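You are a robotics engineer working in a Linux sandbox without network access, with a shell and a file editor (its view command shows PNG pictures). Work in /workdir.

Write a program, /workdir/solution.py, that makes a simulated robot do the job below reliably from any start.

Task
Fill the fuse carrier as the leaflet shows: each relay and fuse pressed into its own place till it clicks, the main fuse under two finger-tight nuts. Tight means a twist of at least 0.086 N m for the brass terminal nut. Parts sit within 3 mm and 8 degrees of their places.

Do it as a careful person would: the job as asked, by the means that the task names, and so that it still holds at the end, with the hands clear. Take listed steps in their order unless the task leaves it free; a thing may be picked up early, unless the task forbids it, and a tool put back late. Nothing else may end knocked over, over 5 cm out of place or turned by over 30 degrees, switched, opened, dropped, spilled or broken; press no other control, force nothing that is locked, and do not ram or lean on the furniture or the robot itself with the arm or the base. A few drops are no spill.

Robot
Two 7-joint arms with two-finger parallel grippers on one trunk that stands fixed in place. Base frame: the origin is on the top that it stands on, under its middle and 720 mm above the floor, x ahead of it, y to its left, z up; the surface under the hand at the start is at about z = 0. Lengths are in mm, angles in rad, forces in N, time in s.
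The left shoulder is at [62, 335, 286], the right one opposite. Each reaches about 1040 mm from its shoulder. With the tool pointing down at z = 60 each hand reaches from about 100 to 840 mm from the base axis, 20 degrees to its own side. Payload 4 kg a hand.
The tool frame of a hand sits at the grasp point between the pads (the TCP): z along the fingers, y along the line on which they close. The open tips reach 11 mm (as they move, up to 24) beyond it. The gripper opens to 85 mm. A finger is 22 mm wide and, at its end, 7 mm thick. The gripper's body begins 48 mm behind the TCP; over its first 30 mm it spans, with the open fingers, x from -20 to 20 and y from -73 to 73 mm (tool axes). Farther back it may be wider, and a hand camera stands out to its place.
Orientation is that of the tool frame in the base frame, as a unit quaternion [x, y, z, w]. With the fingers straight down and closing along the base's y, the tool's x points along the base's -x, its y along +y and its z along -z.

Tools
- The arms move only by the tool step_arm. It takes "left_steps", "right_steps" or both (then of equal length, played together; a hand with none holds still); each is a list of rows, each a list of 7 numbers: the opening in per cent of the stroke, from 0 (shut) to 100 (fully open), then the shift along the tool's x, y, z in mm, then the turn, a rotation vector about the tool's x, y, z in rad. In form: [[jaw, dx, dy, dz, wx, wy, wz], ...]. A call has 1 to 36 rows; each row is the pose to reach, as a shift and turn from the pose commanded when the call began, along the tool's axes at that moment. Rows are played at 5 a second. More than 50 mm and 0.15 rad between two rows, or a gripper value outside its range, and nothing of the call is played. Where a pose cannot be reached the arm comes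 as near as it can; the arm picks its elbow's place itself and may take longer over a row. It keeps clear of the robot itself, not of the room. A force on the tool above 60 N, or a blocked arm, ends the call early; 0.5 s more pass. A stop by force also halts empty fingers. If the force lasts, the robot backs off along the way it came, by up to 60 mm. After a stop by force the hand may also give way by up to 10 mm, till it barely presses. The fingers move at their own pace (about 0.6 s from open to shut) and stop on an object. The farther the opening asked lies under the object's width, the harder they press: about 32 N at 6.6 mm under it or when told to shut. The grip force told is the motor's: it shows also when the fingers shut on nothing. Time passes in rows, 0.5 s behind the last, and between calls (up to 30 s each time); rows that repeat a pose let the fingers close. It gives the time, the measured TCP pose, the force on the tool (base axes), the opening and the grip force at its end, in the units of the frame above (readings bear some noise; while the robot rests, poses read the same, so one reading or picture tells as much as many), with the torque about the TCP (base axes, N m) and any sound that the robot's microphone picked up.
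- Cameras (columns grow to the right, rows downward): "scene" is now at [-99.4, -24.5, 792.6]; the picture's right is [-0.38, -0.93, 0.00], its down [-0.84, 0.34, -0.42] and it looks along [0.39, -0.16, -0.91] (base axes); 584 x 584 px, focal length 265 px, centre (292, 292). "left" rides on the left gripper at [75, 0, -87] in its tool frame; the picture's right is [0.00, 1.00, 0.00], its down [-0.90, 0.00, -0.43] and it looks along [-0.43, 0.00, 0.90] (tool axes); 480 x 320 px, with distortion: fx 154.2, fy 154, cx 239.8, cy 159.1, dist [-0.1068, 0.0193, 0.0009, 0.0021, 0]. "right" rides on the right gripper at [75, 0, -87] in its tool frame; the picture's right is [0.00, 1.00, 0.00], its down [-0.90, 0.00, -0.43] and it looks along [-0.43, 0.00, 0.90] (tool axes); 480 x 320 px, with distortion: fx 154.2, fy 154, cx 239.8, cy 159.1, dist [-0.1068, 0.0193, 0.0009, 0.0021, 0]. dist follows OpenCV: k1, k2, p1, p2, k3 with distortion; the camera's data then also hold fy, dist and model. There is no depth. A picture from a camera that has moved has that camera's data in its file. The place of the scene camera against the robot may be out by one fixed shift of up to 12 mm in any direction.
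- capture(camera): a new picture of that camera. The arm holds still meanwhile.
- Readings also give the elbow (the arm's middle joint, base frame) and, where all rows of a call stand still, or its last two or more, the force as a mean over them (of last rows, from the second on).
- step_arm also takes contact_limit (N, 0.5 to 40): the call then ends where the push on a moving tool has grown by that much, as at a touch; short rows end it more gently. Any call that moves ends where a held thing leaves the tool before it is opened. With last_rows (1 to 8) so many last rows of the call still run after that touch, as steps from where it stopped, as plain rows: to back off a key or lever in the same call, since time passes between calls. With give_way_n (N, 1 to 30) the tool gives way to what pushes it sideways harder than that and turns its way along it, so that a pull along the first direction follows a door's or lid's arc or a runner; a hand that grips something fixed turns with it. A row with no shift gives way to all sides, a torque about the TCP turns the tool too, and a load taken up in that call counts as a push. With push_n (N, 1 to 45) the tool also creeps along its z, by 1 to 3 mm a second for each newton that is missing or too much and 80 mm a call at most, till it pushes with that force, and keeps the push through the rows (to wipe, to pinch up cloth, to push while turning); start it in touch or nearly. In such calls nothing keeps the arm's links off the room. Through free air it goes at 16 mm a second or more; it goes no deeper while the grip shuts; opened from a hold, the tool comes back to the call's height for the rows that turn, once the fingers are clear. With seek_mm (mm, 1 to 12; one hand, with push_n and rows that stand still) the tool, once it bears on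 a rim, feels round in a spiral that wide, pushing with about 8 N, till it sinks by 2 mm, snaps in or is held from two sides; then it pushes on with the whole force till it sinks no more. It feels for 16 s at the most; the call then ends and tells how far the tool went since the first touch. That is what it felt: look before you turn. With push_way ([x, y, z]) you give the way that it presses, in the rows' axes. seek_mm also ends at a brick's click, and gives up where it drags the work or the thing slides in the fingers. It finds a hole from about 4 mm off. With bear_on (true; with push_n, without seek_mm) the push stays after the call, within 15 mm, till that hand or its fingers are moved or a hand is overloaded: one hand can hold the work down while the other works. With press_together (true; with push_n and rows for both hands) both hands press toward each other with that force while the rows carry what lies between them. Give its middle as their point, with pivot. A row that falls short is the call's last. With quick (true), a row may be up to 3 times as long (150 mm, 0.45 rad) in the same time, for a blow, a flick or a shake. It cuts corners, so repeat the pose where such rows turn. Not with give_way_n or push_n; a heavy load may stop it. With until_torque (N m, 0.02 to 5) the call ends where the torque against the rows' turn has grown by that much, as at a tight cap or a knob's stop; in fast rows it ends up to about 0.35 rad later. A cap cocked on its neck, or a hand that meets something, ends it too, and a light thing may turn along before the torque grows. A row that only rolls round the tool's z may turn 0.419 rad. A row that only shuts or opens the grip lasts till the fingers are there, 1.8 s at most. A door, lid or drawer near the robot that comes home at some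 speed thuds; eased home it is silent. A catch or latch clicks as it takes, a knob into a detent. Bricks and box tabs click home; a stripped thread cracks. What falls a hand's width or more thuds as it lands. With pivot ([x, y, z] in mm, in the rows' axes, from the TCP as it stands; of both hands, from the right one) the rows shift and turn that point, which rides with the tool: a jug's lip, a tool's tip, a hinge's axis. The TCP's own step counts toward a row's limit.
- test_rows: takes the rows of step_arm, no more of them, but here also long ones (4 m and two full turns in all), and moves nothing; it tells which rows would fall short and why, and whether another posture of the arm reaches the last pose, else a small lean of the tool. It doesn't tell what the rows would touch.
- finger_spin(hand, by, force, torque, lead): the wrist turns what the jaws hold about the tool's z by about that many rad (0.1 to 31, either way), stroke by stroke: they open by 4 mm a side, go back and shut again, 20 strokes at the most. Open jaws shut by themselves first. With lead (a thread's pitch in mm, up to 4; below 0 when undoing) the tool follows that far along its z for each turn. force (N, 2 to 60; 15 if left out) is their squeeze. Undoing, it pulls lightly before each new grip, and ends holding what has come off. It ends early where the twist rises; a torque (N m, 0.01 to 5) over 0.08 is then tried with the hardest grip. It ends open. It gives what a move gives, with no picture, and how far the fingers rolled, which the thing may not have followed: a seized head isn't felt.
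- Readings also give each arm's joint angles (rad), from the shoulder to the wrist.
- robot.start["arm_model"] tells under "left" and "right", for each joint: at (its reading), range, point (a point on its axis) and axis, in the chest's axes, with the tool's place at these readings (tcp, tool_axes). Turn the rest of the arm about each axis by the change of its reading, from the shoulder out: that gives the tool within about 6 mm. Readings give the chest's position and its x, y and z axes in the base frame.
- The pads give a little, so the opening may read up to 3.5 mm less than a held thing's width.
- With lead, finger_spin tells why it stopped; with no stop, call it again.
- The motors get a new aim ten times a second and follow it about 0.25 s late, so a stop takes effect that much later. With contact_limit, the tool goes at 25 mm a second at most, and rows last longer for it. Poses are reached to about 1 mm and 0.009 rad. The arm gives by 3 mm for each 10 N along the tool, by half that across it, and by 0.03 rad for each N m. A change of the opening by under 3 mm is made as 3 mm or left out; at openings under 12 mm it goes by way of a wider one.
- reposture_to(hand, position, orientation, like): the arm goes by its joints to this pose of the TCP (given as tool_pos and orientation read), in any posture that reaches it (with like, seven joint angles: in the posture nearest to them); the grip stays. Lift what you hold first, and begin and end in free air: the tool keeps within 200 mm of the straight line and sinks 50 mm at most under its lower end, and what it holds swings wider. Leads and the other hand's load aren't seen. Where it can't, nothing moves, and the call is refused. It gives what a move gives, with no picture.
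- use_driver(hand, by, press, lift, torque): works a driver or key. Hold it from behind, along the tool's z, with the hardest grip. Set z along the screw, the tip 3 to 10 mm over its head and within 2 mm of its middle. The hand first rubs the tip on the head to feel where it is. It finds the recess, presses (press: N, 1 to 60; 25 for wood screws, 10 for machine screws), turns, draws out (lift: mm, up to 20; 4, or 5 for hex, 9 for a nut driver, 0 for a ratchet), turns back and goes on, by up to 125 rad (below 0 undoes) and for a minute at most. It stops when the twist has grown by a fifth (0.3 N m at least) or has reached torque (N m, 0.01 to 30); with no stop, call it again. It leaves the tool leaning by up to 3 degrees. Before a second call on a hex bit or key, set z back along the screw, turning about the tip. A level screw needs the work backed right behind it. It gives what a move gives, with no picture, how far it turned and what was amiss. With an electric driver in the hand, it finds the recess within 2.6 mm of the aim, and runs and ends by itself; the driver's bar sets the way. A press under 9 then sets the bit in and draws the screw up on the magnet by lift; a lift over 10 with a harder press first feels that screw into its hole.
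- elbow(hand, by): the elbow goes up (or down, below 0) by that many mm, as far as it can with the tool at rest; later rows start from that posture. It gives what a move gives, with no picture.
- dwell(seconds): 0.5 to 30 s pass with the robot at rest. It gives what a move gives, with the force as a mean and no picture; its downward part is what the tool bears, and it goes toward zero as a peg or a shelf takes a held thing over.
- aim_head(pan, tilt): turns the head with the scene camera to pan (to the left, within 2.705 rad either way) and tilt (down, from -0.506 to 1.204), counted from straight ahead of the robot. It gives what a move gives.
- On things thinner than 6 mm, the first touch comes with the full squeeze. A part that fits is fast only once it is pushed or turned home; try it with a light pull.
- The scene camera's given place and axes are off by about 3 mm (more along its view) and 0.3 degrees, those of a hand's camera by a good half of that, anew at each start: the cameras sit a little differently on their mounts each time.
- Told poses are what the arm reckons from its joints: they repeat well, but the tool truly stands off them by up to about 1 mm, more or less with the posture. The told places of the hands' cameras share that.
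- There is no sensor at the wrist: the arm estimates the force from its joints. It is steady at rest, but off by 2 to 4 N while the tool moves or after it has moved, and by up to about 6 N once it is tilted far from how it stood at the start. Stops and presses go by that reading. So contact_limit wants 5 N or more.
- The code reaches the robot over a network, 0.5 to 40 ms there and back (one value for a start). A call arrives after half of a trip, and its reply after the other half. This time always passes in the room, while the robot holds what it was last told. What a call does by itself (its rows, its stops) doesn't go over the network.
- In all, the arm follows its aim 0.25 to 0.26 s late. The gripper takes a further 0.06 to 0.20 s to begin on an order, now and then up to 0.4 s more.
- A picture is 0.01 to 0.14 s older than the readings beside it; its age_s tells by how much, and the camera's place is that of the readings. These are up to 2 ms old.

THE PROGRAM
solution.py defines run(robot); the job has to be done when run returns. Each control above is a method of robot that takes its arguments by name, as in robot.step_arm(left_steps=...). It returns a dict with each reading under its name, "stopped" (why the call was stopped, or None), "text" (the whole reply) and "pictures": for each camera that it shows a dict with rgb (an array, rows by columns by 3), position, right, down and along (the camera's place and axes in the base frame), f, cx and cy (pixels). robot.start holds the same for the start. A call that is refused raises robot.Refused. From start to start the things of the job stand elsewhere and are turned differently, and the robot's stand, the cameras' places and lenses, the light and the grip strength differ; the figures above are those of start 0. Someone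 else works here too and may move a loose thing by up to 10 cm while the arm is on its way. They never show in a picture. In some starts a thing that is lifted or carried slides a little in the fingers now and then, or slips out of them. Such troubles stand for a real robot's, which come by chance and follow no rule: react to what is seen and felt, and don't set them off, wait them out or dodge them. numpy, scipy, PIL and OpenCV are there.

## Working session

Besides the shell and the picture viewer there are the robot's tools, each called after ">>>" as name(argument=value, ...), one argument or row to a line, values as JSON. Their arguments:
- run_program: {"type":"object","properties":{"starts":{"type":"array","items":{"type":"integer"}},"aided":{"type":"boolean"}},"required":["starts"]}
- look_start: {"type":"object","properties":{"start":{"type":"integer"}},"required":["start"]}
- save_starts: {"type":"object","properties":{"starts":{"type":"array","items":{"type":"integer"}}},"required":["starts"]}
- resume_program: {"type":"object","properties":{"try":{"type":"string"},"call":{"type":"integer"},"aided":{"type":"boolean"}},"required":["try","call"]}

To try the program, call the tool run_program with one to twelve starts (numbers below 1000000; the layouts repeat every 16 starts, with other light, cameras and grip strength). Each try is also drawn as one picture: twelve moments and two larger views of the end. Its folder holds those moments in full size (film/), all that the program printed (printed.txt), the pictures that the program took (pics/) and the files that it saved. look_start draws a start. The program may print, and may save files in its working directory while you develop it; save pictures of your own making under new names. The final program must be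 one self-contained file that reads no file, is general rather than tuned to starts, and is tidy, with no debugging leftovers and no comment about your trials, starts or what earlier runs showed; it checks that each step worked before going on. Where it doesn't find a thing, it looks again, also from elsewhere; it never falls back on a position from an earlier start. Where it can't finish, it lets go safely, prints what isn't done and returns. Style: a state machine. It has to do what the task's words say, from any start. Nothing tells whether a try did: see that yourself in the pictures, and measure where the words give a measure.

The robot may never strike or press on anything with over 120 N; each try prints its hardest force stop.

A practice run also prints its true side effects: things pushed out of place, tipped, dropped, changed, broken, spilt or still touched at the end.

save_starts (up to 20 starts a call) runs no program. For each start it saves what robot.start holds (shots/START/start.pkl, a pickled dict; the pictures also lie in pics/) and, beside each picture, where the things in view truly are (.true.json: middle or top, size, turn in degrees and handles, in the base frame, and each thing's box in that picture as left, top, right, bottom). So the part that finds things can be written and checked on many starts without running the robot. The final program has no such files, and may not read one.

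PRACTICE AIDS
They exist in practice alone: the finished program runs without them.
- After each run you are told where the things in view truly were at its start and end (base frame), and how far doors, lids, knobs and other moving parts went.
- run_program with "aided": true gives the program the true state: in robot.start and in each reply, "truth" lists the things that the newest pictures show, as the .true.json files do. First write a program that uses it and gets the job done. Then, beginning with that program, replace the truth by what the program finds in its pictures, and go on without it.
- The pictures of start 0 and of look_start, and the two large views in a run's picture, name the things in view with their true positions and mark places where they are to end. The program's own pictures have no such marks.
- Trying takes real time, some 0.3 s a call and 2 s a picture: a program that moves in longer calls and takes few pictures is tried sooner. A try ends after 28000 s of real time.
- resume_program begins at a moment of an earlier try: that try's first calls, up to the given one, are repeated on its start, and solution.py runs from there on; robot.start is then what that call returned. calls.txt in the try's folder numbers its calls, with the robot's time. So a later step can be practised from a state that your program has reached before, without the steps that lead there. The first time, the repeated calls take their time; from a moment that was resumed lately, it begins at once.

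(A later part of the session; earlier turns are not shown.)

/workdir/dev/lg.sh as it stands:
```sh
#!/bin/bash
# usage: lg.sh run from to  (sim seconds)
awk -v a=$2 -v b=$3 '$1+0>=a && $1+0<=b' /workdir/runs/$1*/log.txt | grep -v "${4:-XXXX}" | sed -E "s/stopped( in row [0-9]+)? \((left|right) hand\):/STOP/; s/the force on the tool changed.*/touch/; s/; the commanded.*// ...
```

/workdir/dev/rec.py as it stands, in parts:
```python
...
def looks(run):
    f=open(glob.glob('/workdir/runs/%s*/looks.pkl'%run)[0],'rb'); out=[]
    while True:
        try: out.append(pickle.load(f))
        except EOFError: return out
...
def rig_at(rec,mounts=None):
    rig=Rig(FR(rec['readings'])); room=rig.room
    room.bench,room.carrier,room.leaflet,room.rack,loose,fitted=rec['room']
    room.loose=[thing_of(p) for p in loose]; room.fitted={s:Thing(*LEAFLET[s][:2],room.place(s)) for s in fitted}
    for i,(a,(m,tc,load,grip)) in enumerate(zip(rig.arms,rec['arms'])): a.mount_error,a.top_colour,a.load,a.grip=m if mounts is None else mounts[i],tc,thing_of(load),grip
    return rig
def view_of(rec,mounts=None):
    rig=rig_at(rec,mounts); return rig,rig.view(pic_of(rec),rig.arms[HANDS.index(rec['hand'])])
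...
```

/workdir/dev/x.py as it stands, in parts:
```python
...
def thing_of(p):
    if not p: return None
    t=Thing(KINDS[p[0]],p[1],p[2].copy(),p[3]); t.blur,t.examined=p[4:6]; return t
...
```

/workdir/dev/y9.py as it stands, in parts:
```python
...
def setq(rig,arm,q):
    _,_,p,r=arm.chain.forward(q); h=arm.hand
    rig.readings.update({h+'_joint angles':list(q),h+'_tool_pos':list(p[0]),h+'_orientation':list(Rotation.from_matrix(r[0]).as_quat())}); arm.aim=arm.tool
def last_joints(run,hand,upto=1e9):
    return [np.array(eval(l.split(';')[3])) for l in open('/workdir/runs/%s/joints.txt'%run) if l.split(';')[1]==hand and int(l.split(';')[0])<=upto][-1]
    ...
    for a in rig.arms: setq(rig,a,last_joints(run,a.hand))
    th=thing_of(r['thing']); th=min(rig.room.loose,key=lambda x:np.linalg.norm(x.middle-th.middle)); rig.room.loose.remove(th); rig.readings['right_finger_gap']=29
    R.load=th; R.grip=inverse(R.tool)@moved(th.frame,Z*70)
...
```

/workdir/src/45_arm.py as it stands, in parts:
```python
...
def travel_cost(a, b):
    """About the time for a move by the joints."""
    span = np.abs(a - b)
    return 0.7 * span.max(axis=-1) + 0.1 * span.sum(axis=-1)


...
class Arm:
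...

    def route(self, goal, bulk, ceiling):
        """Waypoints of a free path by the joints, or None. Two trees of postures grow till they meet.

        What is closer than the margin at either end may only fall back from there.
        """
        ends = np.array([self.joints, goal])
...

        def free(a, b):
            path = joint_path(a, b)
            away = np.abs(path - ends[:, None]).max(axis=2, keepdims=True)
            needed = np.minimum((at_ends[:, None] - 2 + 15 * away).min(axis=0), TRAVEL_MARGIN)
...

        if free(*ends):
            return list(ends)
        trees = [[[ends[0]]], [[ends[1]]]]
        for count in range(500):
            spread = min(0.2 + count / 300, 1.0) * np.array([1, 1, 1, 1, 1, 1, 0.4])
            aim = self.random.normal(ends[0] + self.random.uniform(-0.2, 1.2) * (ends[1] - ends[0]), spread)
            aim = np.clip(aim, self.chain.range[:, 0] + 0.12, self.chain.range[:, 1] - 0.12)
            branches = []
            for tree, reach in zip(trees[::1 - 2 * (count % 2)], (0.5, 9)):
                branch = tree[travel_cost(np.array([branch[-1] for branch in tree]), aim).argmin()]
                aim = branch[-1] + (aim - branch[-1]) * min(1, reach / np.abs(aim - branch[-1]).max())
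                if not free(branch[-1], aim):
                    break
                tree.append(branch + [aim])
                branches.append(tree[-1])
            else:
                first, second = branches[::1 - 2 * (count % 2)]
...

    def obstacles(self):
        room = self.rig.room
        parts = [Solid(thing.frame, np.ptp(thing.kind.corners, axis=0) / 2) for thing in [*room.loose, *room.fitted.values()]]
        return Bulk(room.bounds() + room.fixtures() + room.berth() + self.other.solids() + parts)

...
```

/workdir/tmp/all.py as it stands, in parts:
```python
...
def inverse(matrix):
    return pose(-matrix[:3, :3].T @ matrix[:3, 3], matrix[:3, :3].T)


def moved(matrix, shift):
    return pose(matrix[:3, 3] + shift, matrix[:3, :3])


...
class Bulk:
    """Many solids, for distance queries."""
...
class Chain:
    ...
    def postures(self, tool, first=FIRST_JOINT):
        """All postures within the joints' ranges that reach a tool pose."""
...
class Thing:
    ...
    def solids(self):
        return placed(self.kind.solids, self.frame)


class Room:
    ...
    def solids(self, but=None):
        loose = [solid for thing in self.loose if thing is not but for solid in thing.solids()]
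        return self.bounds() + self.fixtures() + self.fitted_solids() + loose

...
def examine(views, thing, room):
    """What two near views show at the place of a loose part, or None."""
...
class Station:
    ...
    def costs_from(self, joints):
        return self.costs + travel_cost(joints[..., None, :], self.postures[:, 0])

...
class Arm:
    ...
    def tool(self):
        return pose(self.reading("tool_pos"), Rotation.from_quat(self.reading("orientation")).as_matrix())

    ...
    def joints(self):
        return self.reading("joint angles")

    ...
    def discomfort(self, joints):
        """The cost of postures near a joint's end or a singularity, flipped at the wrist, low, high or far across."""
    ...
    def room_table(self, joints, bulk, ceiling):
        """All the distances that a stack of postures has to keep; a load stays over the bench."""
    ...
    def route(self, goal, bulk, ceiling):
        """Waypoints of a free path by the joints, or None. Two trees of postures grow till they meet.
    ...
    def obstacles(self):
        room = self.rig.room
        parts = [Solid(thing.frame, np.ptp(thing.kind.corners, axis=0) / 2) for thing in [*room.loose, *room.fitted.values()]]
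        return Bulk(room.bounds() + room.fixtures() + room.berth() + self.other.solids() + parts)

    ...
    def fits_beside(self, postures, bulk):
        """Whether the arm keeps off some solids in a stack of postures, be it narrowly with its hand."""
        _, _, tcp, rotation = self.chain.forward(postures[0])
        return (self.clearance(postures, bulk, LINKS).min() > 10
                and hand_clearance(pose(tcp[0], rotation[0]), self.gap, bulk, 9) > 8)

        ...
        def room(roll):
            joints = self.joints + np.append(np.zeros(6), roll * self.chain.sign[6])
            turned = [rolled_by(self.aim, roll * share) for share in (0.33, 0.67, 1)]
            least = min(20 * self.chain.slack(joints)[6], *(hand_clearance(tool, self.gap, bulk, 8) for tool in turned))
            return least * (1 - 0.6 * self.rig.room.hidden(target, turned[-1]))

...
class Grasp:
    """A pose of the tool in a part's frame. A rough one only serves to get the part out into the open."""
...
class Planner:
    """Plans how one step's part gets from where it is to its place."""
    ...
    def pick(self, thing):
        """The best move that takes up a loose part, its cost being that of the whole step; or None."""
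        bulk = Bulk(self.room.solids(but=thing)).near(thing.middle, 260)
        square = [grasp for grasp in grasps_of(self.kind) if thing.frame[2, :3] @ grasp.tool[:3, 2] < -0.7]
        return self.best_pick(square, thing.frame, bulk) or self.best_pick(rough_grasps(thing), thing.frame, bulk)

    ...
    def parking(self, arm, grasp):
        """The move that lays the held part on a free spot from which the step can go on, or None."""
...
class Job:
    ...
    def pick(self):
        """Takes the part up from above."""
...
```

```bash
cd /workdir; cat > dev/y10.py <<'E'
exec(open('/workdir/dev/y9.py').read().split("if __name__")[0])
for run in ('020_start47','020_start48'):
    L=looks(run); r=L[-1]; rig=rig_at(r); Lf,R=rig.arms
    th=thing_of(r['thing']); th=min(rig.room.loose,key=lambda x:np.linalg.norm(x.middle-th.middle))
    P=Planner(rig,r['step']); m=P.pick(th); st=m.station; c=st.costs_from(R.joints); B=R.obstacles(); print(run,m.arm.hand,R.joints,len(c))
    T=R.room_table(R.joints[None],B,620)[0]; n=len(B.solids); print('tight at start',[(int(i//n),int(i%n),round(float(T[i]))) for i in np.nonzero(T<14)[0]], m.tool[:3,3])
    for i in np.argsort(c)[:9]:
        g=st.postures[i,0]; w=R.route(g,B,620); print(g,'%.1f'%c[i],R.fits_beside(st.postures[i],Bulk(Lf.solids())),w and len(w))
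E
OMP_NUM_THREADS=1 python3 dev/y10.py; W=150 dev/lg.sh 020_start47 1120 1137
```

```text
020_start47 right [-0.5  0.3  0.1  2.4  0.2  0.6 -2. ] 17
tight at start [] [ 191.3 -467.7   27.5]
[-0.4  0.3  0.2  2.4  0.2  0.6 -2.6] 3.1 True 2
[-0.6  0.3  0.   2.4  0.3  0.6 -2.7] 3.1 True 2
[-0.7  0.3 -0.2  2.4  0.3  0.6 -2.8] 3.3 True 2
[-0.8  0.3 -0.3  2.4  0.4  0.7 -2.9] 3.4 True 2
[ 2.8 -0.3 -2.7  2.4  0.1  0.6 -2.5] 5.3 True 3
[ 2.7 -0.3 -2.9  2.4  0.2  0.6 -2.6] 5.4 True 3
[-1.4  0.6 -1.1  2.4 -2.3 -0.9 -0.3] 5.5 True 3
[-1.3  0.5 -0.9  2.4 -2.5 -0.8 -0.1] 5.6 True 3
[-1.1  0.4 -0.7  2.4 -2.6 -0.7 -0. ] 5.6 True 3
020_start48 right [ 1.5 -0.6 -2.5  2.4 -0.4  1.   1.1] 47
tight at start [(21, 10, -1)] [  61.8 -425.4   27.1]
[ 1.7 -0.7 -2.2  2.4 -0.5  1.1  0.6] 1.5 True 3
[ 1.8 -0.8 -2.   2.4 -0.6  1.2  0.8] 1.6 True 3
[ 1.5 -0.6 -2.4  2.4 -0.4  1.   0.4] 1.6 True 3
[ 1.4 -0.6 -2.6  2.4 -0.3  0.9  0.3] 2.4 True 3
[ 1.3 -0.6 -2.8  2.4 -0.2  0.9  0.2] 2.5 True 3
[ 1.1 -0.5 -3.   2.4 -0.2  0.9  0.1] 3.2 True 3
[-1.5  0.6  0.7  2.4 -0.4  1.   0.4] 4.2 True 2
[-1.7  0.6  0.5  2.4 -0.4  0.9  0.3] 4.3 True 2
[-1.4  0.7  0.9  2.4 -0.5  1.1  0.6] 4.4 True 2
1120.6 #622 s l 10 push_n: 32.0 [224.5 44.9 66.8] gap 14.0 F [-1.4 6.2 30.8] j7 1.03 heard: snap
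1122.8 #623 s l 3 [224.5 45. 67.2] gap 23.1 F [0.4 0.4 0.9] j7 1.03
1123.7 #624 s l 2 [224.6 45.3 79.2] gap 23.1 F [0.6 0.7 -1.1] j7 1.09
1125.0 #625 s l 4 [225.2 45.7 141.4] gap 23.1 F [-1. 0.2 0.3] j7 1.24
1125.0 STATE done yellow cartridge fuse for (-45, 119) step 9 cpu 72
1125.0 STATE next_step step 9 cpu 72
1125.0 STATE find green blade fuse for (-35, 81) step 10 cpu 72
1125.0 STATE inspect step 10 cpu 72
1130.4 #626 R r 0 [191.5 -467.4 97.6] gap 24.8 F [-1.4 -0.7 -1.5] j7 -2.63 span 1.11 off 0.02 dt 5.4
1132.1 #627 s r 3 [191.6 -467.4 97.5] gap 85.2 F [-1.4 -0.7 -1.5] j7 -2.63
1132.1 #628 look 96 right
1134.5 #629 s r 9 [191.8 -468. 97.3] gap 85.2 F [-1.5 -0.1 -0.1] j7 -2.02
1134.5 #630 look 97 right
1134.5 examine green blade fuse [178.9 -468.3 4.5] -> green blade fuse m0.99 at [178.5 -467.3 4.5] z[1.0, 0.06, 0.0] | err [0.5 0.7 -0.5] yaw -177.0 t
1134.5 STATE pick step 10 cpu 73
1136.6 #631 s r 2 [191.7 -468. 97.2] gap 43.6 F [-1.4 -0.2 -0.1] j7 -2.02
```

```bash
cd /workdir; cat > dev/y10.py <<'E'
exec(open('/workdir/dev/y9.py').read().split("if __name__")[0])
for run in ('020_start47',):
    L=looks(run); r=L[-1]; rig=rig_at(r); Lf,R=rig.arms
    th=thing_of(r['thing']); th=min(rig.room.loose,key=lambda x:np.linalg.norm(x.middle-th.middle))
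    f=examine([view_of(L[-2])[1],view_of(r)[1]],th,rig.room); th.frame=f.frame; print(f.middle)
    P=Planner(rig,r['step']); m=P.pick(th); st=m.station; c=st.costs_from(R.joints); B=R.obstacles(); print(run,m.arm.hand,R.joints,len(c),m.tool[:3,3])
    for i in np.argsort(c)[:6]:
        g=st.postures[i,0]; w=R.route(g,B,620); print(st.postures[i].round(2).tolist(),'%.1f'%c[i],R.fits_beside(st.postures[i],Bulk(Lf.solids())),w and len(w))
    for p in st.poses:
        Q=R.chain.postures(p); Q=Q[np.abs(Q[:,0]+0.5)<0.6]; print(Q.round(2).tolist(),R.discomfort(Q))
E
OMP_NUM_THREADS=1 python3 dev/y10.py | cut -c1-700; sed -n 9,62p src/20_chain.py
```

```text
[ 178.5 -467.3    4.5]
020_start47 right [-0.5  0.3  0.1  2.4  0.2  0.6 -2. ] 8 [ 190.9 -466.5   27.5]
[[2.8, -0.32, -2.75, 2.43, 0.11, 0.6, -2.45], [2.8, -0.59, -2.72, 2.5, -0.17, 0.28, -2.19]] 5.4 True 3
[[-1.4, 0.61, -1.16, 2.42, -2.32, -0.94, -0.35], [-1.26, 0.89, -1.03, 2.48, -1.94, -0.91, -0.73]] 5.5 True 3
[[-1.26, 0.47, -0.91, 2.42, -2.45, -0.81, -0.15], [-0.98, 0.66, -0.57, 2.49, -2.12, -0.56, -0.46]] 5.6 True 3
[[-1.12, 0.4, -0.7, 2.42, -2.56, -0.74, -0.01], [-0.84, 0.61, -0.37, 2.49, -2.25, -0.45, -0.31]] 5.6 True 3
[[-0.98, 0.36, -0.52, 2.43, -2.65, -0.69, 0.11], [-0.7, 0.58, -0.18, 2.5, -2.42, -0.38, -0.12]] 5.7 True 3
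[[-0.84, 0.33, -0.34, 2.43, -2.73, -0.66, 0.21], [-0.7, 0.58, -0.18, 2.5, -2.42, -0.38, -0.12]] 5.7 True 3
[[-0.98, 0.36, -0.52, 2.43, 0.49, 0.69, -3.03], [-0.84, 0.33, -0.34, 2.43, 0.41, 0.66, -2.93], [-0.7, 0.32, -0.17, 2.44, 0.34, 0.64, -2.84], [-0.56, 0.31, 0.0, 2.44, 0.26, 0.62, -2.74], [-0.42, 0.31, 0.18, 2.45, 0.18, 0.61, -2.65], [-0.28, 0.31, 0.35, 2.45, 0.1, 0.6, -2.55], [-0.14, 0.33, 0.53, 2.45, 0.02, 0.6, -2.43], [0.0, 0.35, 0.71, 2.46, -0.09, 0.6, -2.3], [-0.98, 0.36, -0.52, 2.43, -2.65, -0.69, 0.11], [-0.84, 0.33, -0.34, 2.43, -2.73, -0.66, 0.21], [-0.7, 0.32, -0.17, 2.44, -2.81, -0.64, 0.31], [-0.56, 0.31, 0.0, 2.44, -2.88, -0.62, 0.4], [-0.42, 0.31, 0.18, 2.45, -2.96, -0.61, 0.49], [-0.28, 0.31, 0.35, 2.45, -3.04, -0.6, 0.6]] [inf 1.7 1.5 1.2 0.9 1.  1.  1.  2.4 2.6 2.9 3.1 3.4 inf
[[-0.98, 0.66, -0.57, 2.49, 1.02, 0.56, 2.68], [-0.84, 0.61, -0.37, 2.49, 0.89, 0.45, 2.83], [-0.7, 0.58, -0.18, 2.5, 0.73, 0.38, 3.03], [-0.56, 0.57, 0.0, 2.51, 0.5, 0.32, -3.01], [-0.42, 0.57, 0.19, 2.51, 0.2, 0.28, -2.68], [-0.28, 0.59, 0.38, 2.52, -0.16, 0.28, -2.3], [-0.14, 0.62, 0.58, 2.52, -0.5, 0.32, -1.92], [0.0, 0.68, 0.79, 2.53, -0.78, 0.41, -1.6], [-0.98, 0.66, -0.57, 2.49, -2.12, -0.56, -0.46], [-0.84, 0.61, -0.37, 2.49, -2.25, -0.45, -0.31], [-0.7, 0.58, -0.18, 2.5, -2.42, -0.38, -0.12], [-0.56, 0.57, 0.0, 2.51, -2.64, -0.32, 0.13], [-0.42, 0.57, 0.19, 2.51, -2.94, -0.28, 0.46], [-0.28, 0.59, 0.38, 2.52, 2.98, -0.28, 0.84], [-0.14, 0.62, 0.58, 2.52, 2.64, -0.32, 1.22], [0.0, 0.
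    def __init__(self, model, chest):
        points = np.array(model["point"] + [model["tcp"]], float)
        axes = np.array(model["axis"], float)
        for i, angle in enumerate(model["at"]):
            back = turn(-unit(axes[i]) * angle)
            points[i + 1:] = (points[i + 1:] - points[i]) @ back.T + points[i]
            axes[i + 1:] = axes[i + 1:] @ back.T
        self.sign = np.sign(axes.sum(axis=1))
        self.range = np.array(model["range"], float)
        self.shoulder = np.array([*points[0, :2], points[1, 2]]) + chest
        self.upper, self.fore, self.hand = np.diff(points[[1, 3, 5, 7], 2])
        self.offsets = points[2, 1] - points[0, 1], points[5, 1] - points[2, 1]

    def forward(self, joints):
        """Elbows, wrists, tool positions and tool rotations for a stack of postures."""
        a = np.atleast_2d(joints) * self.sign
        r = spins(a[:, 0], 2) @ spins(a[:, 1], 1)
        elbow = self.shoulder + r[:, :, 1] * self.offsets[0]
        r = r @ spins(a[:, 2], 2)
        elbow = elbow + r @ [0, self.offsets[1], self.upper]
        r = r @ spins(a[:, 3], 1)
        wrist = elbow + r[:, :, 2] * self.fore
        r = r @ spins(a[:, 4], 2) @ spins(a[:, 5], 1) @ spins(a[:, 6], 2) @ self.FLIP
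        return elbow, wrist, wrist + r[:, :, 2] * self.hand, r

    def postures(self, tool, first=FIRST_JOINT):
        """All postures within the joints' ranges that reach a tool pose."""
        a1 = np.tile(first * self.sign[0], 2)
        side = np.repeat([1.0, -1.0], len(first))
        u = (tool[:3, 3] - self.hand * tool[:3, 2] - self.shoulder) @ spins(a1, 2) - self.offsets[0] * Y
        c4 = ((u ** 2).sum(axis=1) - self.offsets[1] ** 2 - self.upper ** 2 - self.fore ** 2)
        c4 /= 2 * self.upper * self.fore
        a4 = np.arccos(np.clip(c4, -1, 1))
        vx, vy, vz = self.fore * np.sin(a4), self.offsets[1], self.upper + self.fore * np.cos(a4)
        rest = vx ** 2 + vy ** 2 - u[:, 1] ** 2
        ok = (rest > 0) & (a4 > self.range[3, 0]) & (a4 < self.range[3, 1])
        if not ok.any():
            return np.zeros((0, 7))
        a1, a4, u, vx, vz, wx = a1[ok], a4[ok], u[ok], vx[ok], vz[ok], side[ok] * np.sqrt(rest[ok])
        a3 = np.arctan2(u[:, 1], wx) - np.arctan2(vy, vx)
        a2 = np.arctan2(u[:, 0], u[:, 2]) - np.arctan2(wx, vz)
        r = spins(a1, 2) @ spins(a2, 1) @ spins(a3, 2) @ spins(a4, 1)
        w = r.transpose(0, 2, 1) @ tool[:3, :3] @ self.FLIP
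        a = np.c_[a1, a2, a3, a4, np.arctan2(w[:, 1, 2], w[:, 0, 2]),
                  np.arccos(np.clip(w[:, 2, 2], -1, 1)), np.arctan2(w[:, 2, 1], -w[:, 2, 0])]
        mirrored = a * [1, 1, 1, 1, 1, -1, 1] + [0, 0, 0, 0, math.pi, 0, math.pi]
        joints = wrap(np.vstack([a, mirrored]) * self.sign)
        return joints[self.slack(joints).min(axis=1) > 0]

    def slack(self, joints):
        """How far each joint is from its nearer end."""
        return np.minimum(joints - self.range[:, 0], self.range[:, 1] - joints)
```

```bash
cd /workdir; cat > dev/y11.py <<'E'
exec(open('/workdir/dev/y9.py').read().split("if __name__")[0])
src=open('/workdir/src/45_arm.py').read(); import textwrap
t=textwrap.dedent(src[src.index('    def route('):src.index('    def obstacles(')])
variants={'base2000':t.replace('range(500)','range(2000)'),
 'null':t.replace('range(500)','range(2000)').replace("        aim = np.clip(aim","        aim += self.random.normal(0, spread[0]) * np.array([1.2, 0, -1.2, 0, 0, 0, 0])\n        aim = np.clip(aim"),
 'comfort':t.replace('range(500)','range(2000)').replace("        aim = np.clip(aim","        if count % 6 > 3: aim[[1,3,5]] = self.random.normal((0,1.7,1.2),0.25); aim += self.random.normal(0, 1.2) * np.array([1, 0, -1, 0, 0, 0, 0])\n        aim = np.clip(aim"),
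 'short':t.replace('range(500)','range(2000)').replace("(0.5, 9)","(0.25, 9)"),
}
for run in ('020_start48','020_start47'):
    L=looks(run); r=L[-1]; rig=rig_at(r); Lf,R=rig.arms
    for a in rig.arms: setq(rig,a,last_joints(run,a.hand))
    th=thing_of(r['thing']); th=min(rig.room.loose,key=lambda x:np.linalg.norm(x.middle-th.middle)); rig.room.loose.remove(th); rig.readings['right_finger_gap']=29
    R.load=th; R.grip=inverse(R.tool)@moved(th.frame,Z*70)
    P=Planner(rig,r['step']); m=P.parking(R,Grasp(inverse(R.grip),29,margin=.05)); st=m.station; order=np.argsort(st.costs_from(R.joints)); B=R.obstacles()
    for name,code in variants.items():
        exec(code); out=[]
        for share in (0,0,0.1,0.25):
            g=st.postures[order[int(share*len(order))],0]; t0=time.time(); w=route(R,g,B,450); out.append('%s/%.1fs'%(w and '%d:%.1f'%(len(w),sum(travel_cost(a,b) for a,b in zip(w,w[1:]))),time.time()-t0))
        print(run,name,out)
    R.load=None; print('no load',[(lambda w:w and len(w))(R.route(st.postures[order[0],0],B,c)) for c in (450,450,620,620)])
E
OMP_NUM_THREADS=1 python3 dev/y11.py
```

```text
020_start48 base2000 ['None/1.9s', 'None/1.9s', 'None/1.8s', 'None/1.8s']
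020_start48 null ['None/2.0s', 'None/1.9s', '5:4.3/1.6s', 'None/1.9s']
020_start48 comfort ['None/1.9s', 'None/1.8s', 'None/1.9s', 'None/1.9s']
020_start48 short ['None/1.5s', 'None/1.8s', 'None/1.6s', 'None/1.5s']
no load [5, 5, 4, 5]
020_start47 base2000 ['None/2.0s', 'None/2.0s', 'None/1.9s', 'None/1.9s']
020_start47 null ['None/1.8s', 'None/1.8s', 'None/1.9s', 'None/1.9s']
020_start47 comfort ['None/1.9s', 'None/1.8s', 'None/1.9s', 'None/2.0s']
020_start47 short ['None/1.8s', 'None/1.8s', 'None/1.6s', 'None/1.8s']
no load [5, 6, 4, 5]
```

```bash
cd /workdir && wc -l src/*.py && ls runs | tail -15 && cat src/45_arm.py
```

```text
   110 src/10_base.py
   189 src/15_shapes.py
    62 src/20_chain.py
   105 src/25_room.py
   133 src/30_view.py
   158 src/35_furniture.py
   430 src/40_parts.py
   483 src/45_arm.py
   359 src/50_plan.py
    37 src/55_search.py
   437 src/60_job.py
  2503 total
019_start72
019_start8
019_start88
020_start120
020_start39
020_start41
020_start43
020_start44
020_start47
020_start48
020_start49
020_start50
020_start52
020_start53
020_start54
# ---------------------------------------------------------------- moving the arms

# Balls that enclose an arm: shares of the upper arm and forearm, and places in the tool frame, with their radii.
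UPPER_BALLS = np.array([(0.45, 58), (0.6, 58), (0.74, 58), (0.87, 58), (1.0, 62)])
FORE_BALLS = np.array([(0.25, 52), (0.5, 48), (0.75, 48), (1.0, 52)])
WRIST_BALLS = np.array([(0, 0, -255, 48), (0, 0, -200, 50), (30, 0, -175, 42)], float)
HAND_BALLS = np.array([(0, 0, -120, 60), (86, 0, -97, 29), (-40, 0, -100, 28), (0, 45, -62, 41), (0, -45, -62, 41),
                       (0, 32, -25, 32), (0, -32, -25, 32), (0, 20, 8, 25), (0, -20, 8, 25), (0, 0, 28, 33)], float)
BALL_RADII = np.concatenate([UPPER_BALLS[:, 1], FORE_BALLS[:, 1], WRIST_BALLS[:, 3], HAND_BALLS[:, 3]])
LINKS = slice(0, len(BALL_RADII) - len(HAND_BALLS))
HAND = slice(LINKS.stop, None)
TRAVEL_MARGIN = 14.0
NUT_WIDTH = 14.5
WEDGED_GAP = 13.9           # the pads on a nut's flats stand closer than this
PULL_FORCE = 29.0


def travel_cost(a, b):
    """About the time for a move by the joints."""
    span = np.abs(a - b)
    return 0.7 * span.max(axis=-1) + 0.1 * span.sum(axis=-1)


def joint_path(a, b):
    """Postures along a move by the joints, close enough for no part of the arm to jump."""
    return np.linspace(a, b, math.ceil(np.abs(b - a) @ (14, 14, 11, 11, 6, 6, 2)) + 2)


def shortened(waypoints, free):
    """A path without the waypoints that it can do without, and with the others drawn in."""
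    for _ in range(3):
        i = 1
        while i < len(waypoints) - 1:
            before, after = waypoints[i - 1], waypoints[i + 1]
            inward = 0.7 * waypoints[i] + 0.15 * (before + after)
            if free(before, after):
                del waypoints[i]
                continue
            if free(before, inward) and free(inward, after):
                waypoints[i] = inward
            i += 1
    return waypoints


class Station:
    """The postures in which an arm can go straight through some poses, each row with its cost."""

    def __init__(self, arm, poses, postures, costs):
        self.arm, self.poses, self.postures, self.costs = arm, poses, postures, costs

    def __bool__(self):
        return len(self.costs) > 0

    def costs_from(self, joints):
        return self.costs + travel_cost(joints[..., None, :], self.postures[:, 0])

    def cost(self):
        return self.costs_from(self.arm.joints).min()

    def only(self, rows):
        return Station(self.arm, self.poses, self.postures[rows], self.costs[rows])


class Arm:
    """One arm with its hand, its camera and what it holds."""

    def __init__(self, rig, hand):
        self.rig, self.hand = rig, hand
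        self.chain = Chain(rig.readings["arm_model"][hand], np.array(rig.readings["chest position"]))
        self.side = np.sign(self.chain.shoulder[1])
        self.aim, self.opening = self.tool, self.gap
        self.mount_error = np.eye(4)
        self.load = None            # the thing that it holds
        self.grip = None            # that thing's frame in the tool frame
        self.retreat = []           # the poses by which it draws back while it is among things
        self.top_colour = None      # the bench's colour as its camera shows it
        self.random = np.random.default_rng(0)

    def reading(self, name):
        return np.array(self.rig.readings[f"{self.hand}_{name}"], float)

    @property
    def tool(self):
        return pose(self.reading("tool_pos"), Rotation.from_quat(self.reading("orientation")).as_matrix())

    @property
    def joints(self):
        return self.reading("joint angles")

    @property
    def gap(self):
        return float(np.clip(self.reading("finger_gap"), 0, FULL_GAP))

    @property
    def other(self):
        return next(arm for arm in self.rig.arms if arm is not self)

    # ------------------------------------------------ its shape

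    def balls(self, joints):
        elbow, wrist, tcp, rotation = (part[:, None] for part in self.chain.forward(joints))
        riding = np.vstack([WRIST_BALLS, HAND_BALLS])[:, :3] @ rotation[:, 0].transpose(0, 2, 1) + tcp
        upper = self.chain.shoulder + UPPER_BALLS[:, :1] * (elbow - self.chain.shoulder)
        return np.concatenate([upper, elbow + FORE_BALLS[:, :1] * (wrist - elbow), riding], axis=1)

    def solids(self, joints=None):
        """The links and the hand as they stand, or would in a posture."""
        elbow, wrist, tcp, rotation = (part[0] for part in self.chain.forward(self.joints if joints is None else joints))
        tool = self.tool if joints is None else pose(tcp, rotation)
        upper, fore = unit(elbow - self.chain.shoulder), unit(wrist - elbow)
        links = [rod(self.chain.shoulder + 40 * upper, elbow + 50 * upper, 60),
                 rod(elbow - 45 * fore, wrist + 45 * fore, 52),
                 disc(0, 0, 50, -self.chain.hand - 45, -145).placed(tool),
                 block(35, 0, 35, 46, -190, -150).placed(tool)]
        return links + placed(hand_solids(round(self.gap)), tool)

    @staticmethod
    def own_room(balls):
        """How far the hand stays from its own upper arm."""
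        spans = np.linalg.norm(balls[:, HAND, None] - balls[:, None, :len(UPPER_BALLS)], axis=-1)
        return (spans - BALL_RADII[HAND, None] - UPPER_BALLS[:, 1]).min(axis=(1, 2))

    def clearance(self, joints, bulk, which=slice(None)):
        """How far the arm stays from the solids and from itself, in each of a stack of postures."""
        balls = self.balls(joints)
        return np.minimum((bulk.distance(balls[:, which]) - BALL_RADII[which]).min(axis=1), self.own_room(balls))

    # ------------------------------------------------ planning

    def discomfort(self, joints):
        """The cost of postures near a joint's end or a singularity, flipped at the wrist, low, high or far across."""
        slack = self.chain.slack(joints)
        cost = 3 * np.maximum(0.4 - slack, 0).sum(axis=1) + 4 * np.maximum(0.35 - np.abs(joints[:, 5]), 0)
        cost += 2 * np.maximum(0.2 - np.abs(joints[:, 1]), 0) + 6 * np.maximum(0.6 - joints[:, 3], 0)
        elbow, wrist, tcp, _ = self.chain.forward(joints)
        cost += 1.5 * (joints[:, 5] < 0) + np.maximum(tcp[:, 2] - 420, 0) / 50
        cost += np.maximum(480 - elbow[:, 2], 0) / 150 + np.maximum(-self.side * wrist[:, 1] - 150, 0) / 250
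        return np.where((slack.min(axis=1) > 0.03) & (joints[:, 3] > 0.25), cost, np.inf)

    def station(self, poses, bulk=None):
        """The ways to stand at the first of some poses so that straight moves reach the others."""
        postures, costs = None, None
        for tool in reversed(poses):
            joints = self.chain.postures(tool)
            if not len(joints):
                return Station(self, poses, np.zeros((0, len(poses), 7)), np.zeros(0))
            cost = self.discomfort(joints)
            if bulk is not None:
                room = self.clearance(joints, bulk, LINKS)
                cost = np.where(room > 4, cost + np.maximum(30 - room, 0) / 20, np.inf)
            if postures is None:
                postures, costs = joints[:, None], cost
            else:
                jump = (np.abs(joints[:, None] - postures[:, 0]) * (1, 1, 1, 1, 1, 1, 0.3)).max(axis=-1)
                nearest = jump.argmin(axis=1)
                jump = jump.min(axis=1)
                costs = np.where(jump < 0.7, np.maximum(costs[nearest], cost) + jump, np.inf)
                postures = np.concatenate([joints[:, None], postures[nearest]], axis=1)
        return Station(self, poses, postures, costs).only(np.isfinite(costs))

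    def can_go_to(self, target):
        """Whether a short straight move keeps the links off the room and off the other arm."""
        station = self.station([self.aim, target], Bulk(self.rig.room.solids() + self.other.solids()))
        return bool(station) and np.abs(station.postures[:, 0] - self.joints).max(axis=1).min() < 0.3

    def room_table(self, joints, bulk, ceiling):
        """All the distances that a stack of postures has to keep; a load stays over the bench."""
        balls, tcp = self.balls(joints), self.chain.forward(joints)[2]
        room = bulk.distances(balls).reshape(*balls.shape[:2], -1) - BALL_RADII[:, None]
        room = np.c_[room.reshape(len(joints), -1), self.own_room(balls), ceiling - tcp[:, 2]]
        if self.load:
            low, high = self.rig.room.bench
            room = np.c_[room, tcp[:, :2] - low - 60, high - 150 - tcp[:, :2]]
        return room

    def route(self, goal, bulk, ceiling):
        """Waypoints of a free path by the joints, or None. Two trees of postures grow till they meet.

        What is closer than the margin at either end may only fall back from there.
        """
        ends = np.array([self.joints, goal])
        at_ends = self.room_table(ends, bulk, ceiling)

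        def free(a, b):
            path = joint_path(a, b)
            away = np.abs(path - ends[:, None]).max(axis=2, keepdims=True)
            needed = np.minimum((at_ends[:, None] - 2 + 15 * away).min(axis=0), TRAVEL_MARGIN)
            return bool((self.room_table(path, bulk, ceiling) >= needed).all())

        if free(*ends):
            return list(ends)
        trees = [[[ends[0]]], [[ends[1]]]]
        for count in range(500):
            spread = min(0.2 + count / 300, 1.0) * np.array([1, 1, 1, 1, 1, 1, 0.4])
            aim = self.random.normal(ends[0] + self.random.uniform(-0.2, 1.2) * (ends[1] - ends[0]), spread)
            aim = np.clip(aim, self.chain.range[:, 0] + 0.12, self.chain.range[:, 1] - 0.12)
            branches = []
            for tree, reach in zip(trees[::1 - 2 * (count % 2)], (0.5, 9)):
                branch = tree[travel_cost(np.array([branch[-1] for branch in tree]), aim).argmin()]
                aim = branch[-1] + (aim - branch[-1]) * min(1, reach / np.abs(aim - branch[-1]).max())
                if not free(branch[-1], aim):
                    break
                tree.append(branch + [aim])
                branches.append(tree[-1])
            else:
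                first, second = branches[::1 - 2 * (count % 2)]
                return shortened(first + second[-2::-1], free)
        return None

    def obstacles(self):
        room = self.rig.room
        parts = [Solid(thing.frame, np.ptp(thing.kind.corners, axis=0) / 2) for thing in [*room.loose, *room.fitted.values()]]
        return Bulk(room.bounds() + room.fixtures() + room.berth() + self.other.solids() + parts)

    # ------------------------------------------------ moving

    def repose(self, joints):
        """Moves by the joints, and tells whether it came to that posture.

        What the robot refuses is done in halves, and at last on a straight line.
        """
        _, _, tcp, rotation = (part[0] for part in self.chain.forward(joints))
        try:
            self.rig.call("reposture_to", hand=self.hand, position=tcp.tolist(), like=joints.tolist(),
                          orientation=Rotation.from_matrix(rotation).as_quat().tolist())
            self.aim = pose(tcp, rotation)
        except Refusal:
            if np.abs(joints - self.joints).max() > 0.6:
                return self.repose((self.joints + joints) / 2) and self.repose(joints)
            self.move(pose(tcp, rotation))
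        short = np.linalg.norm(self.tool[:3, 3] - tcp)
        if self.rig.stopped or short > 10:
            self.aim = self.tool
            self.check_hold()
            raise Trouble(f"the {self.hand} arm ended {short:.0f} mm from its aim: {self.rig.stopped}")
        self.check_hold()
        return np.abs(self.joints - joints).max() < 0.55

    def follow(self, waypoints):
        """Moves through postures, in stretches over which the tool keeps near a straight line. Tells whether it got through."""
        for path in map(joint_path, waypoints, waypoints[1:]):
            tcp, i = self.chain.forward(path)[2], 0
            while i < len(path) - 1:
                for j in range(len(path) - 1, i, -1):
                    stray = np.linalg.norm(tcp[i:j + 1] - np.linspace(tcp[i], tcp[j], j - i + 1), axis=1).max()
                    if stray < 150 and tcp[i:j + 1, 2].min() > min(tcp[i, 2], tcp[j, 2]) - 30:
                        break
                if not self.repose(path[j]):
                    return False
                i = j
        return True

    def make_way(self, solids, wanted):
        """Draws back toward its own side, so that some solids have the wanted room or as much as may be."""
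        bulk, avoid, now = self.obstacles(), Bulk(solids), self.joints
        room = self.clearance(now, avoid)[0]
        if room > wanted / 2:
            return
        goals = []
        for azimuth, radius, height in self.random.uniform((-0.1, 280, -60), (1.6, 560, 160), (14, 3)):
            offset = (radius * math.cos(azimuth), self.side * radius * math.sin(azimuth), height)
            goals.append(self.chain.postures(pose(self.chain.shoulder + offset, DOWN)))
        goals = np.vstack(goals)
        goals[:, 6] = np.clip(now[6], -2.5, 2.5)
        goals = goals[np.argsort(travel_cost(goals, now))[:400]]
        goals = np.vstack([now + share * (goals - now) for share in (0.35, 0.65, 1)])
        rooms = self.clearance(goals, avoid)
        costs = self.discomfort(goals) + travel_cost(goals, now) + np.maximum(wanted - rooms, 0) / 12
        costs[(rooms < max(room, 0) + 10) | (self.clearance(goals, bulk) < 30)] = np.inf
        for row in np.argsort(costs)[:30:10]:
            waypoints = np.isfinite(costs[row]) and self.route(goals[row], bulk, 450 if self.load else 620)
            if waypoints and self.follow(waypoints):
                return

    def fits_beside(self, postures, bulk):
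        """Whether the arm keeps off some solids in a stack of postures, be it narrowly with its hand."""
        _, _, tcp, rotation = self.chain.forward(postures[0])
        return (self.clearance(postures, bulk, LINKS).min() > 10
                and hand_clearance(pose(tcp[0], rotation[0]), self.gap, bulk, 9) > 8)

    def travel(self, station, alone=False):
        """Goes through free air to a station's first pose, a load as low as may be.

        The other arm makes way unless it has to stay.
        """
        for attempt, share in enumerate((0, 0, 0, 0.1, 0.25, 0.5)):
            if attempt == 2 and not self.load:
                self.make_way(self.other.solids(), 200)
            crowded = self.clearance(station.postures[:, 0], Bulk(self.other.solids()), LINKS) < 15
            afar = np.abs(station.postures[:, 0] - self.joints).max(axis=1) > 0.3
            order = np.argsort(station.costs_from(self.joints) + afar + crowded * (9 if alone else 1))
            postures = station.postures[order[int(share * len(order))]]
            if not alone:
                swept = [*np.linspace(self.joints, postures[0], 7)[0 if self.load else 4:], postures[-1]]
                self.other.make_way([solid for joints in swept for solid in self.solids(joints)], 150 if self.load else 80)
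            if self.fits_beside(postures, Bulk(self.other.solids())):
                waypoints = self.route(postures[0], self.obstacles(), (450 if attempt else 320) if self.load else 620)
                if waypoints and self.follow(waypoints):
                    return
        raise Trouble(f"the {self.hand} arm finds no free way")

    def play(self, steps, **options):
        """Goes through pairs of an opening and a pose. Tells whether the call was stopped."""
        back, (self.opening, target) = inverse(self.aim), steps[-1]
        rows = [[100 * opening / FULL_GAP, *(back @ tool)[:3, 3].tolist(), *turn_of((back @ tool)[:3, :3]).tolist()]
                for opening, tool in steps]
        self.rig.call("step_arm", **{f"{self.hand}_steps": rows}, **options)
        strayed = self.rig.stopped or "push_n" in options or apart(self.tool, target)[0] > 12
        self.aim = self.tool if strayed else target
        self.check_hold()
        return bool(self.rig.stopped)

    def move(self, target=None, opening=None, pace=40.0, hold=1, **options):
        """Moves the tool on a straight line and holds it there for some rows. Tells whether that was stopped."""
        opening = self.opening if opening is None else float(min(opening, FULL_GAP))
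        target = self.aim if target is None else target
        distance, angle = apart(self.aim, target)
        count = min(math.ceil(max(distance / pace, angle / 0.13)), 32) or 1
        shares = np.minimum(np.arange(1, count + hold + 1) / count, 1)
        return self.play([(opening, between(self.aim, target, share)) for share in shares], **options)

    def reach(self, target, slack=3.0, **options):
        """A straight move that has to arrive."""
        self.move(target, **options)
        distance, angle = apart(self.tool, target)
        if distance > slack or angle > slack / 60:
            raise Trouble(f"the {self.hand} hand ended {distance:.0f} mm from its aim: {self.rig.stopped}")

    def trim(self, target):
        """Takes out what the tool falls short of a pose."""
        self.reach(target, hold=2)
        for _ in range(2):
            error = target[:3, 3] - self.tool[:3, 3]
            if np.linalg.norm(error) > 0.45:
                self.move(moved(self.aim, error), hold=2)

    def push(self, force, target=None, hold=9, **options):
        """Presses straight down, or with a force below zero pulls straight up."""
        self.move(target, hold=hold, push_n=abs(force), push_way=(-np.sign(force) * self.aim[2, :3]).tolist(), **options)

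    def wrench(self, swing):
        """Opens, swings back through five poses, shuts, and goes through them. Gives the gaps midway and at the end.

        It ends early if the nut's corners wedge the pads apart, or squeeze them off.
        """
        gaps, wide = [], NUT_WIDTH + 8
        back = [(wide, tool) for tool in [self.aim] + swing[-2::-1] + swing[:1]]
        for steps in (back + [(0, tool) for tool in swing[:3]], [(0, tool) for tool in swing[3:]]):
            if self.play(steps, quick=True):
                if "left the tool" not in self.rig.stopped:
                    raise Trouble(f"the stroke was stopped: {self.rig.stopped}")
                self.move(opening=wide, hold=2)
                return [NUT_WIDTH]
            gaps.append(self.gap)
            if self.gap > WEDGED_GAP:
                break
        return gaps

    def close_on(self, tool, grasp):
        """From a stand-off, goes to a grasp and shuts the fingers; they have to meet the part's width."""
        opening, self.retreat = self.opening, [self.aim]
        touched = self.move(tool, pace=6, contact_limit=8)
        short = apart(self.tool, tool)[0]
        if short > (3 if touched else 4):
            raise Trouble(f"the fingers end {short:.0f} mm short of the part: {self.rig.stopped}")
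        if touched:
            self.move(moved(self.aim, 0.8 * unit(self.retreat[0][:3, 3] - tool[:3, 3])))
        self.move(opening=0, hold=2)
        gap = self.gap
        if gap < 5 or abs(gap - grasp.width) > (12 if grasp.rough else 4.6 if grasp.width == NUT.high[0] * 2 else 2.5):
            self.move(opening=opening)
            raise Trouble(f"the fingers shut at {gap:.0f} mm, not at {grasp.width:.0f}")

    def lift_off(self):
        """Raises what it has gripped, and tells whether that came. A part that sticks is drawn out by a steady pull."""
        start = self.tool[2, 3]
        if not self.move(moved(self.aim, Z * 15), pace=5, contact_limit=12):
            return True
        for _ in range(10):
            self.push(-PULL_FORCE, hold=31)
            if self.tool[2, 3] > start + 25:
                return True
        return False

    def let_go(self, opening):
        self.load = None
        self.move(opening=opening, hold=2)
        self.withdraw()

    def withdraw(self):
        """Goes back out of the narrow place that the hand is in."""
        while self.retreat:
            self.move(self.retreat.pop(0), pace=25)

    def check_hold(self):
        if self.load and self.gap < 5:
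            raise Trouble(f"the {self.load.name} has left the fingers")
        if self.load:
            self.load.frame = self.tool @ self.grip

    def take(self, thing, frame):
        """Notes that the shut fingers hold a part, which they have centred and squared between them."""
        grip = inverse(self.tool) @ frame
        across = grip[:3, np.abs(grip[1, :3]).argmax()]
        grip = twisted(grip, turn_of(turn_onto(across, np.sign(across[1]) * Y)))
        grip[1, 3] -= apply(grip, (thing.kind.low + thing.kind.high) / 2)[1]
        self.load, self.grip = thing, grip
        self.check_hold()

    def picture(self):
        return self.rig.robot.capture(camera=self.hand)["pictures"][self.hand]

    def look(self):
        return self.rig.view(self.picture(), self)

    def look_twice(self, target):
        """Two views of a point, with the hand turned about its fingers between them."""
        views, bulk = [self.look()], self.obstacles()

        def room(roll):
            joints = self.joints + np.append(np.zeros(6), roll * self.chain.sign[6])
            turned = [rolled_by(self.aim, roll * share) for share in (0.33, 0.67, 1)]
            least = min(20 * self.chain.slack(joints)[6], *(hand_clearance(tool, self.gap, bulk, 8) for tool in turned))
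            return least * (1 - 0.6 * self.rig.room.hidden(target, turned[-1]))

        roll = max((0.7, -0.7, 0.4, -0.4), key=room)
        self.move(rolled_by(self.aim, roll) if room(roll) > 2 else backed(self.aim, 40), hold=3)
        return views + [self.look()]


class Rig:
    """The robot: its latest readings, its arms and the room that it knows."""

    def __init__(self, robot):
        self.robot, self.readings = robot, dict(robot.start)
        self.arms = [Arm(self, hand) for hand in HANDS]
        self.room = Room([arm.chain.shoulder for arm in self.arms])
        self.clicks = 0

    @property
    def stopped(self):
        return self.readings.get("stopped")

    def call(self, name, **arguments):
        try:
            self.readings.update(getattr(self.robot, name)(**arguments))
        except self.robot.Refused as refusal:
            raise Refusal(f"{name} was refused: {refusal}") from None
        self.clicks += bool(re.search(r"heard:.*(snap|click)", self.readings["text"]))

    def view_as_at(self, owner, picture, readings):
        """The view of a picture that was taken at earlier readings."""
        now, self.readings = self.readings, readings
        view, self.readings = self.view(picture, owner), now
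        return view

    def view(self, picture, owner=None):
        """A picture, with what the robot hides in it marked and, once the room is known, its colours sorted."""
        view, behind = View(picture, owner.mount_error if owner else np.eye(4)), []
        load = next((arm.load for arm in self.arms if arm.load), None)
        bulky = POST[:3] + self.room.columns
        for arm in self.arms:
            solids = arm.solids()
            links, hand = (solids[:2], solids[4:-4]) if arm is owner else (solids[:4], solids[4:])
            if arm.load:
                side = apply(inverse(arm.tool), view.eye)[1]
                behind = [finger for finger, sign in zip(hand[:6], (-1, 1) * 3) if sign * side < arm.gap / 2]
            if arm is owner or arm.load:
                view.free &= 1 - view.cover([solid for solid in hand if solid not in behind], 0.5)
            bulky = bulky + links + ([] if arm is owner or arm.load else hand)
        if load:
            beside = Bulk(bulky).distances(np.linspace(view.eye, load.middle, 12)[:-1]).min(axis=0) > 18
            behind += itertools.compress(bulky, beside)
        view.free &= 1 - view.cover([solid for solid in bulky if solid not in behind], 3)
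        if owner:
            view.expect(self.room, behind)
            top = (greenness(view.rgb) > 0.06) & (view.bare > 0)
            if top.sum() > 8000 or owner.top_colour is None:
                owner.top_colour = np.median(view.rgb[top], axis=0) if top.any() else 90 * TOP_TONE
            view.tints = Tints(view, owner.top_colour)
        return view
```

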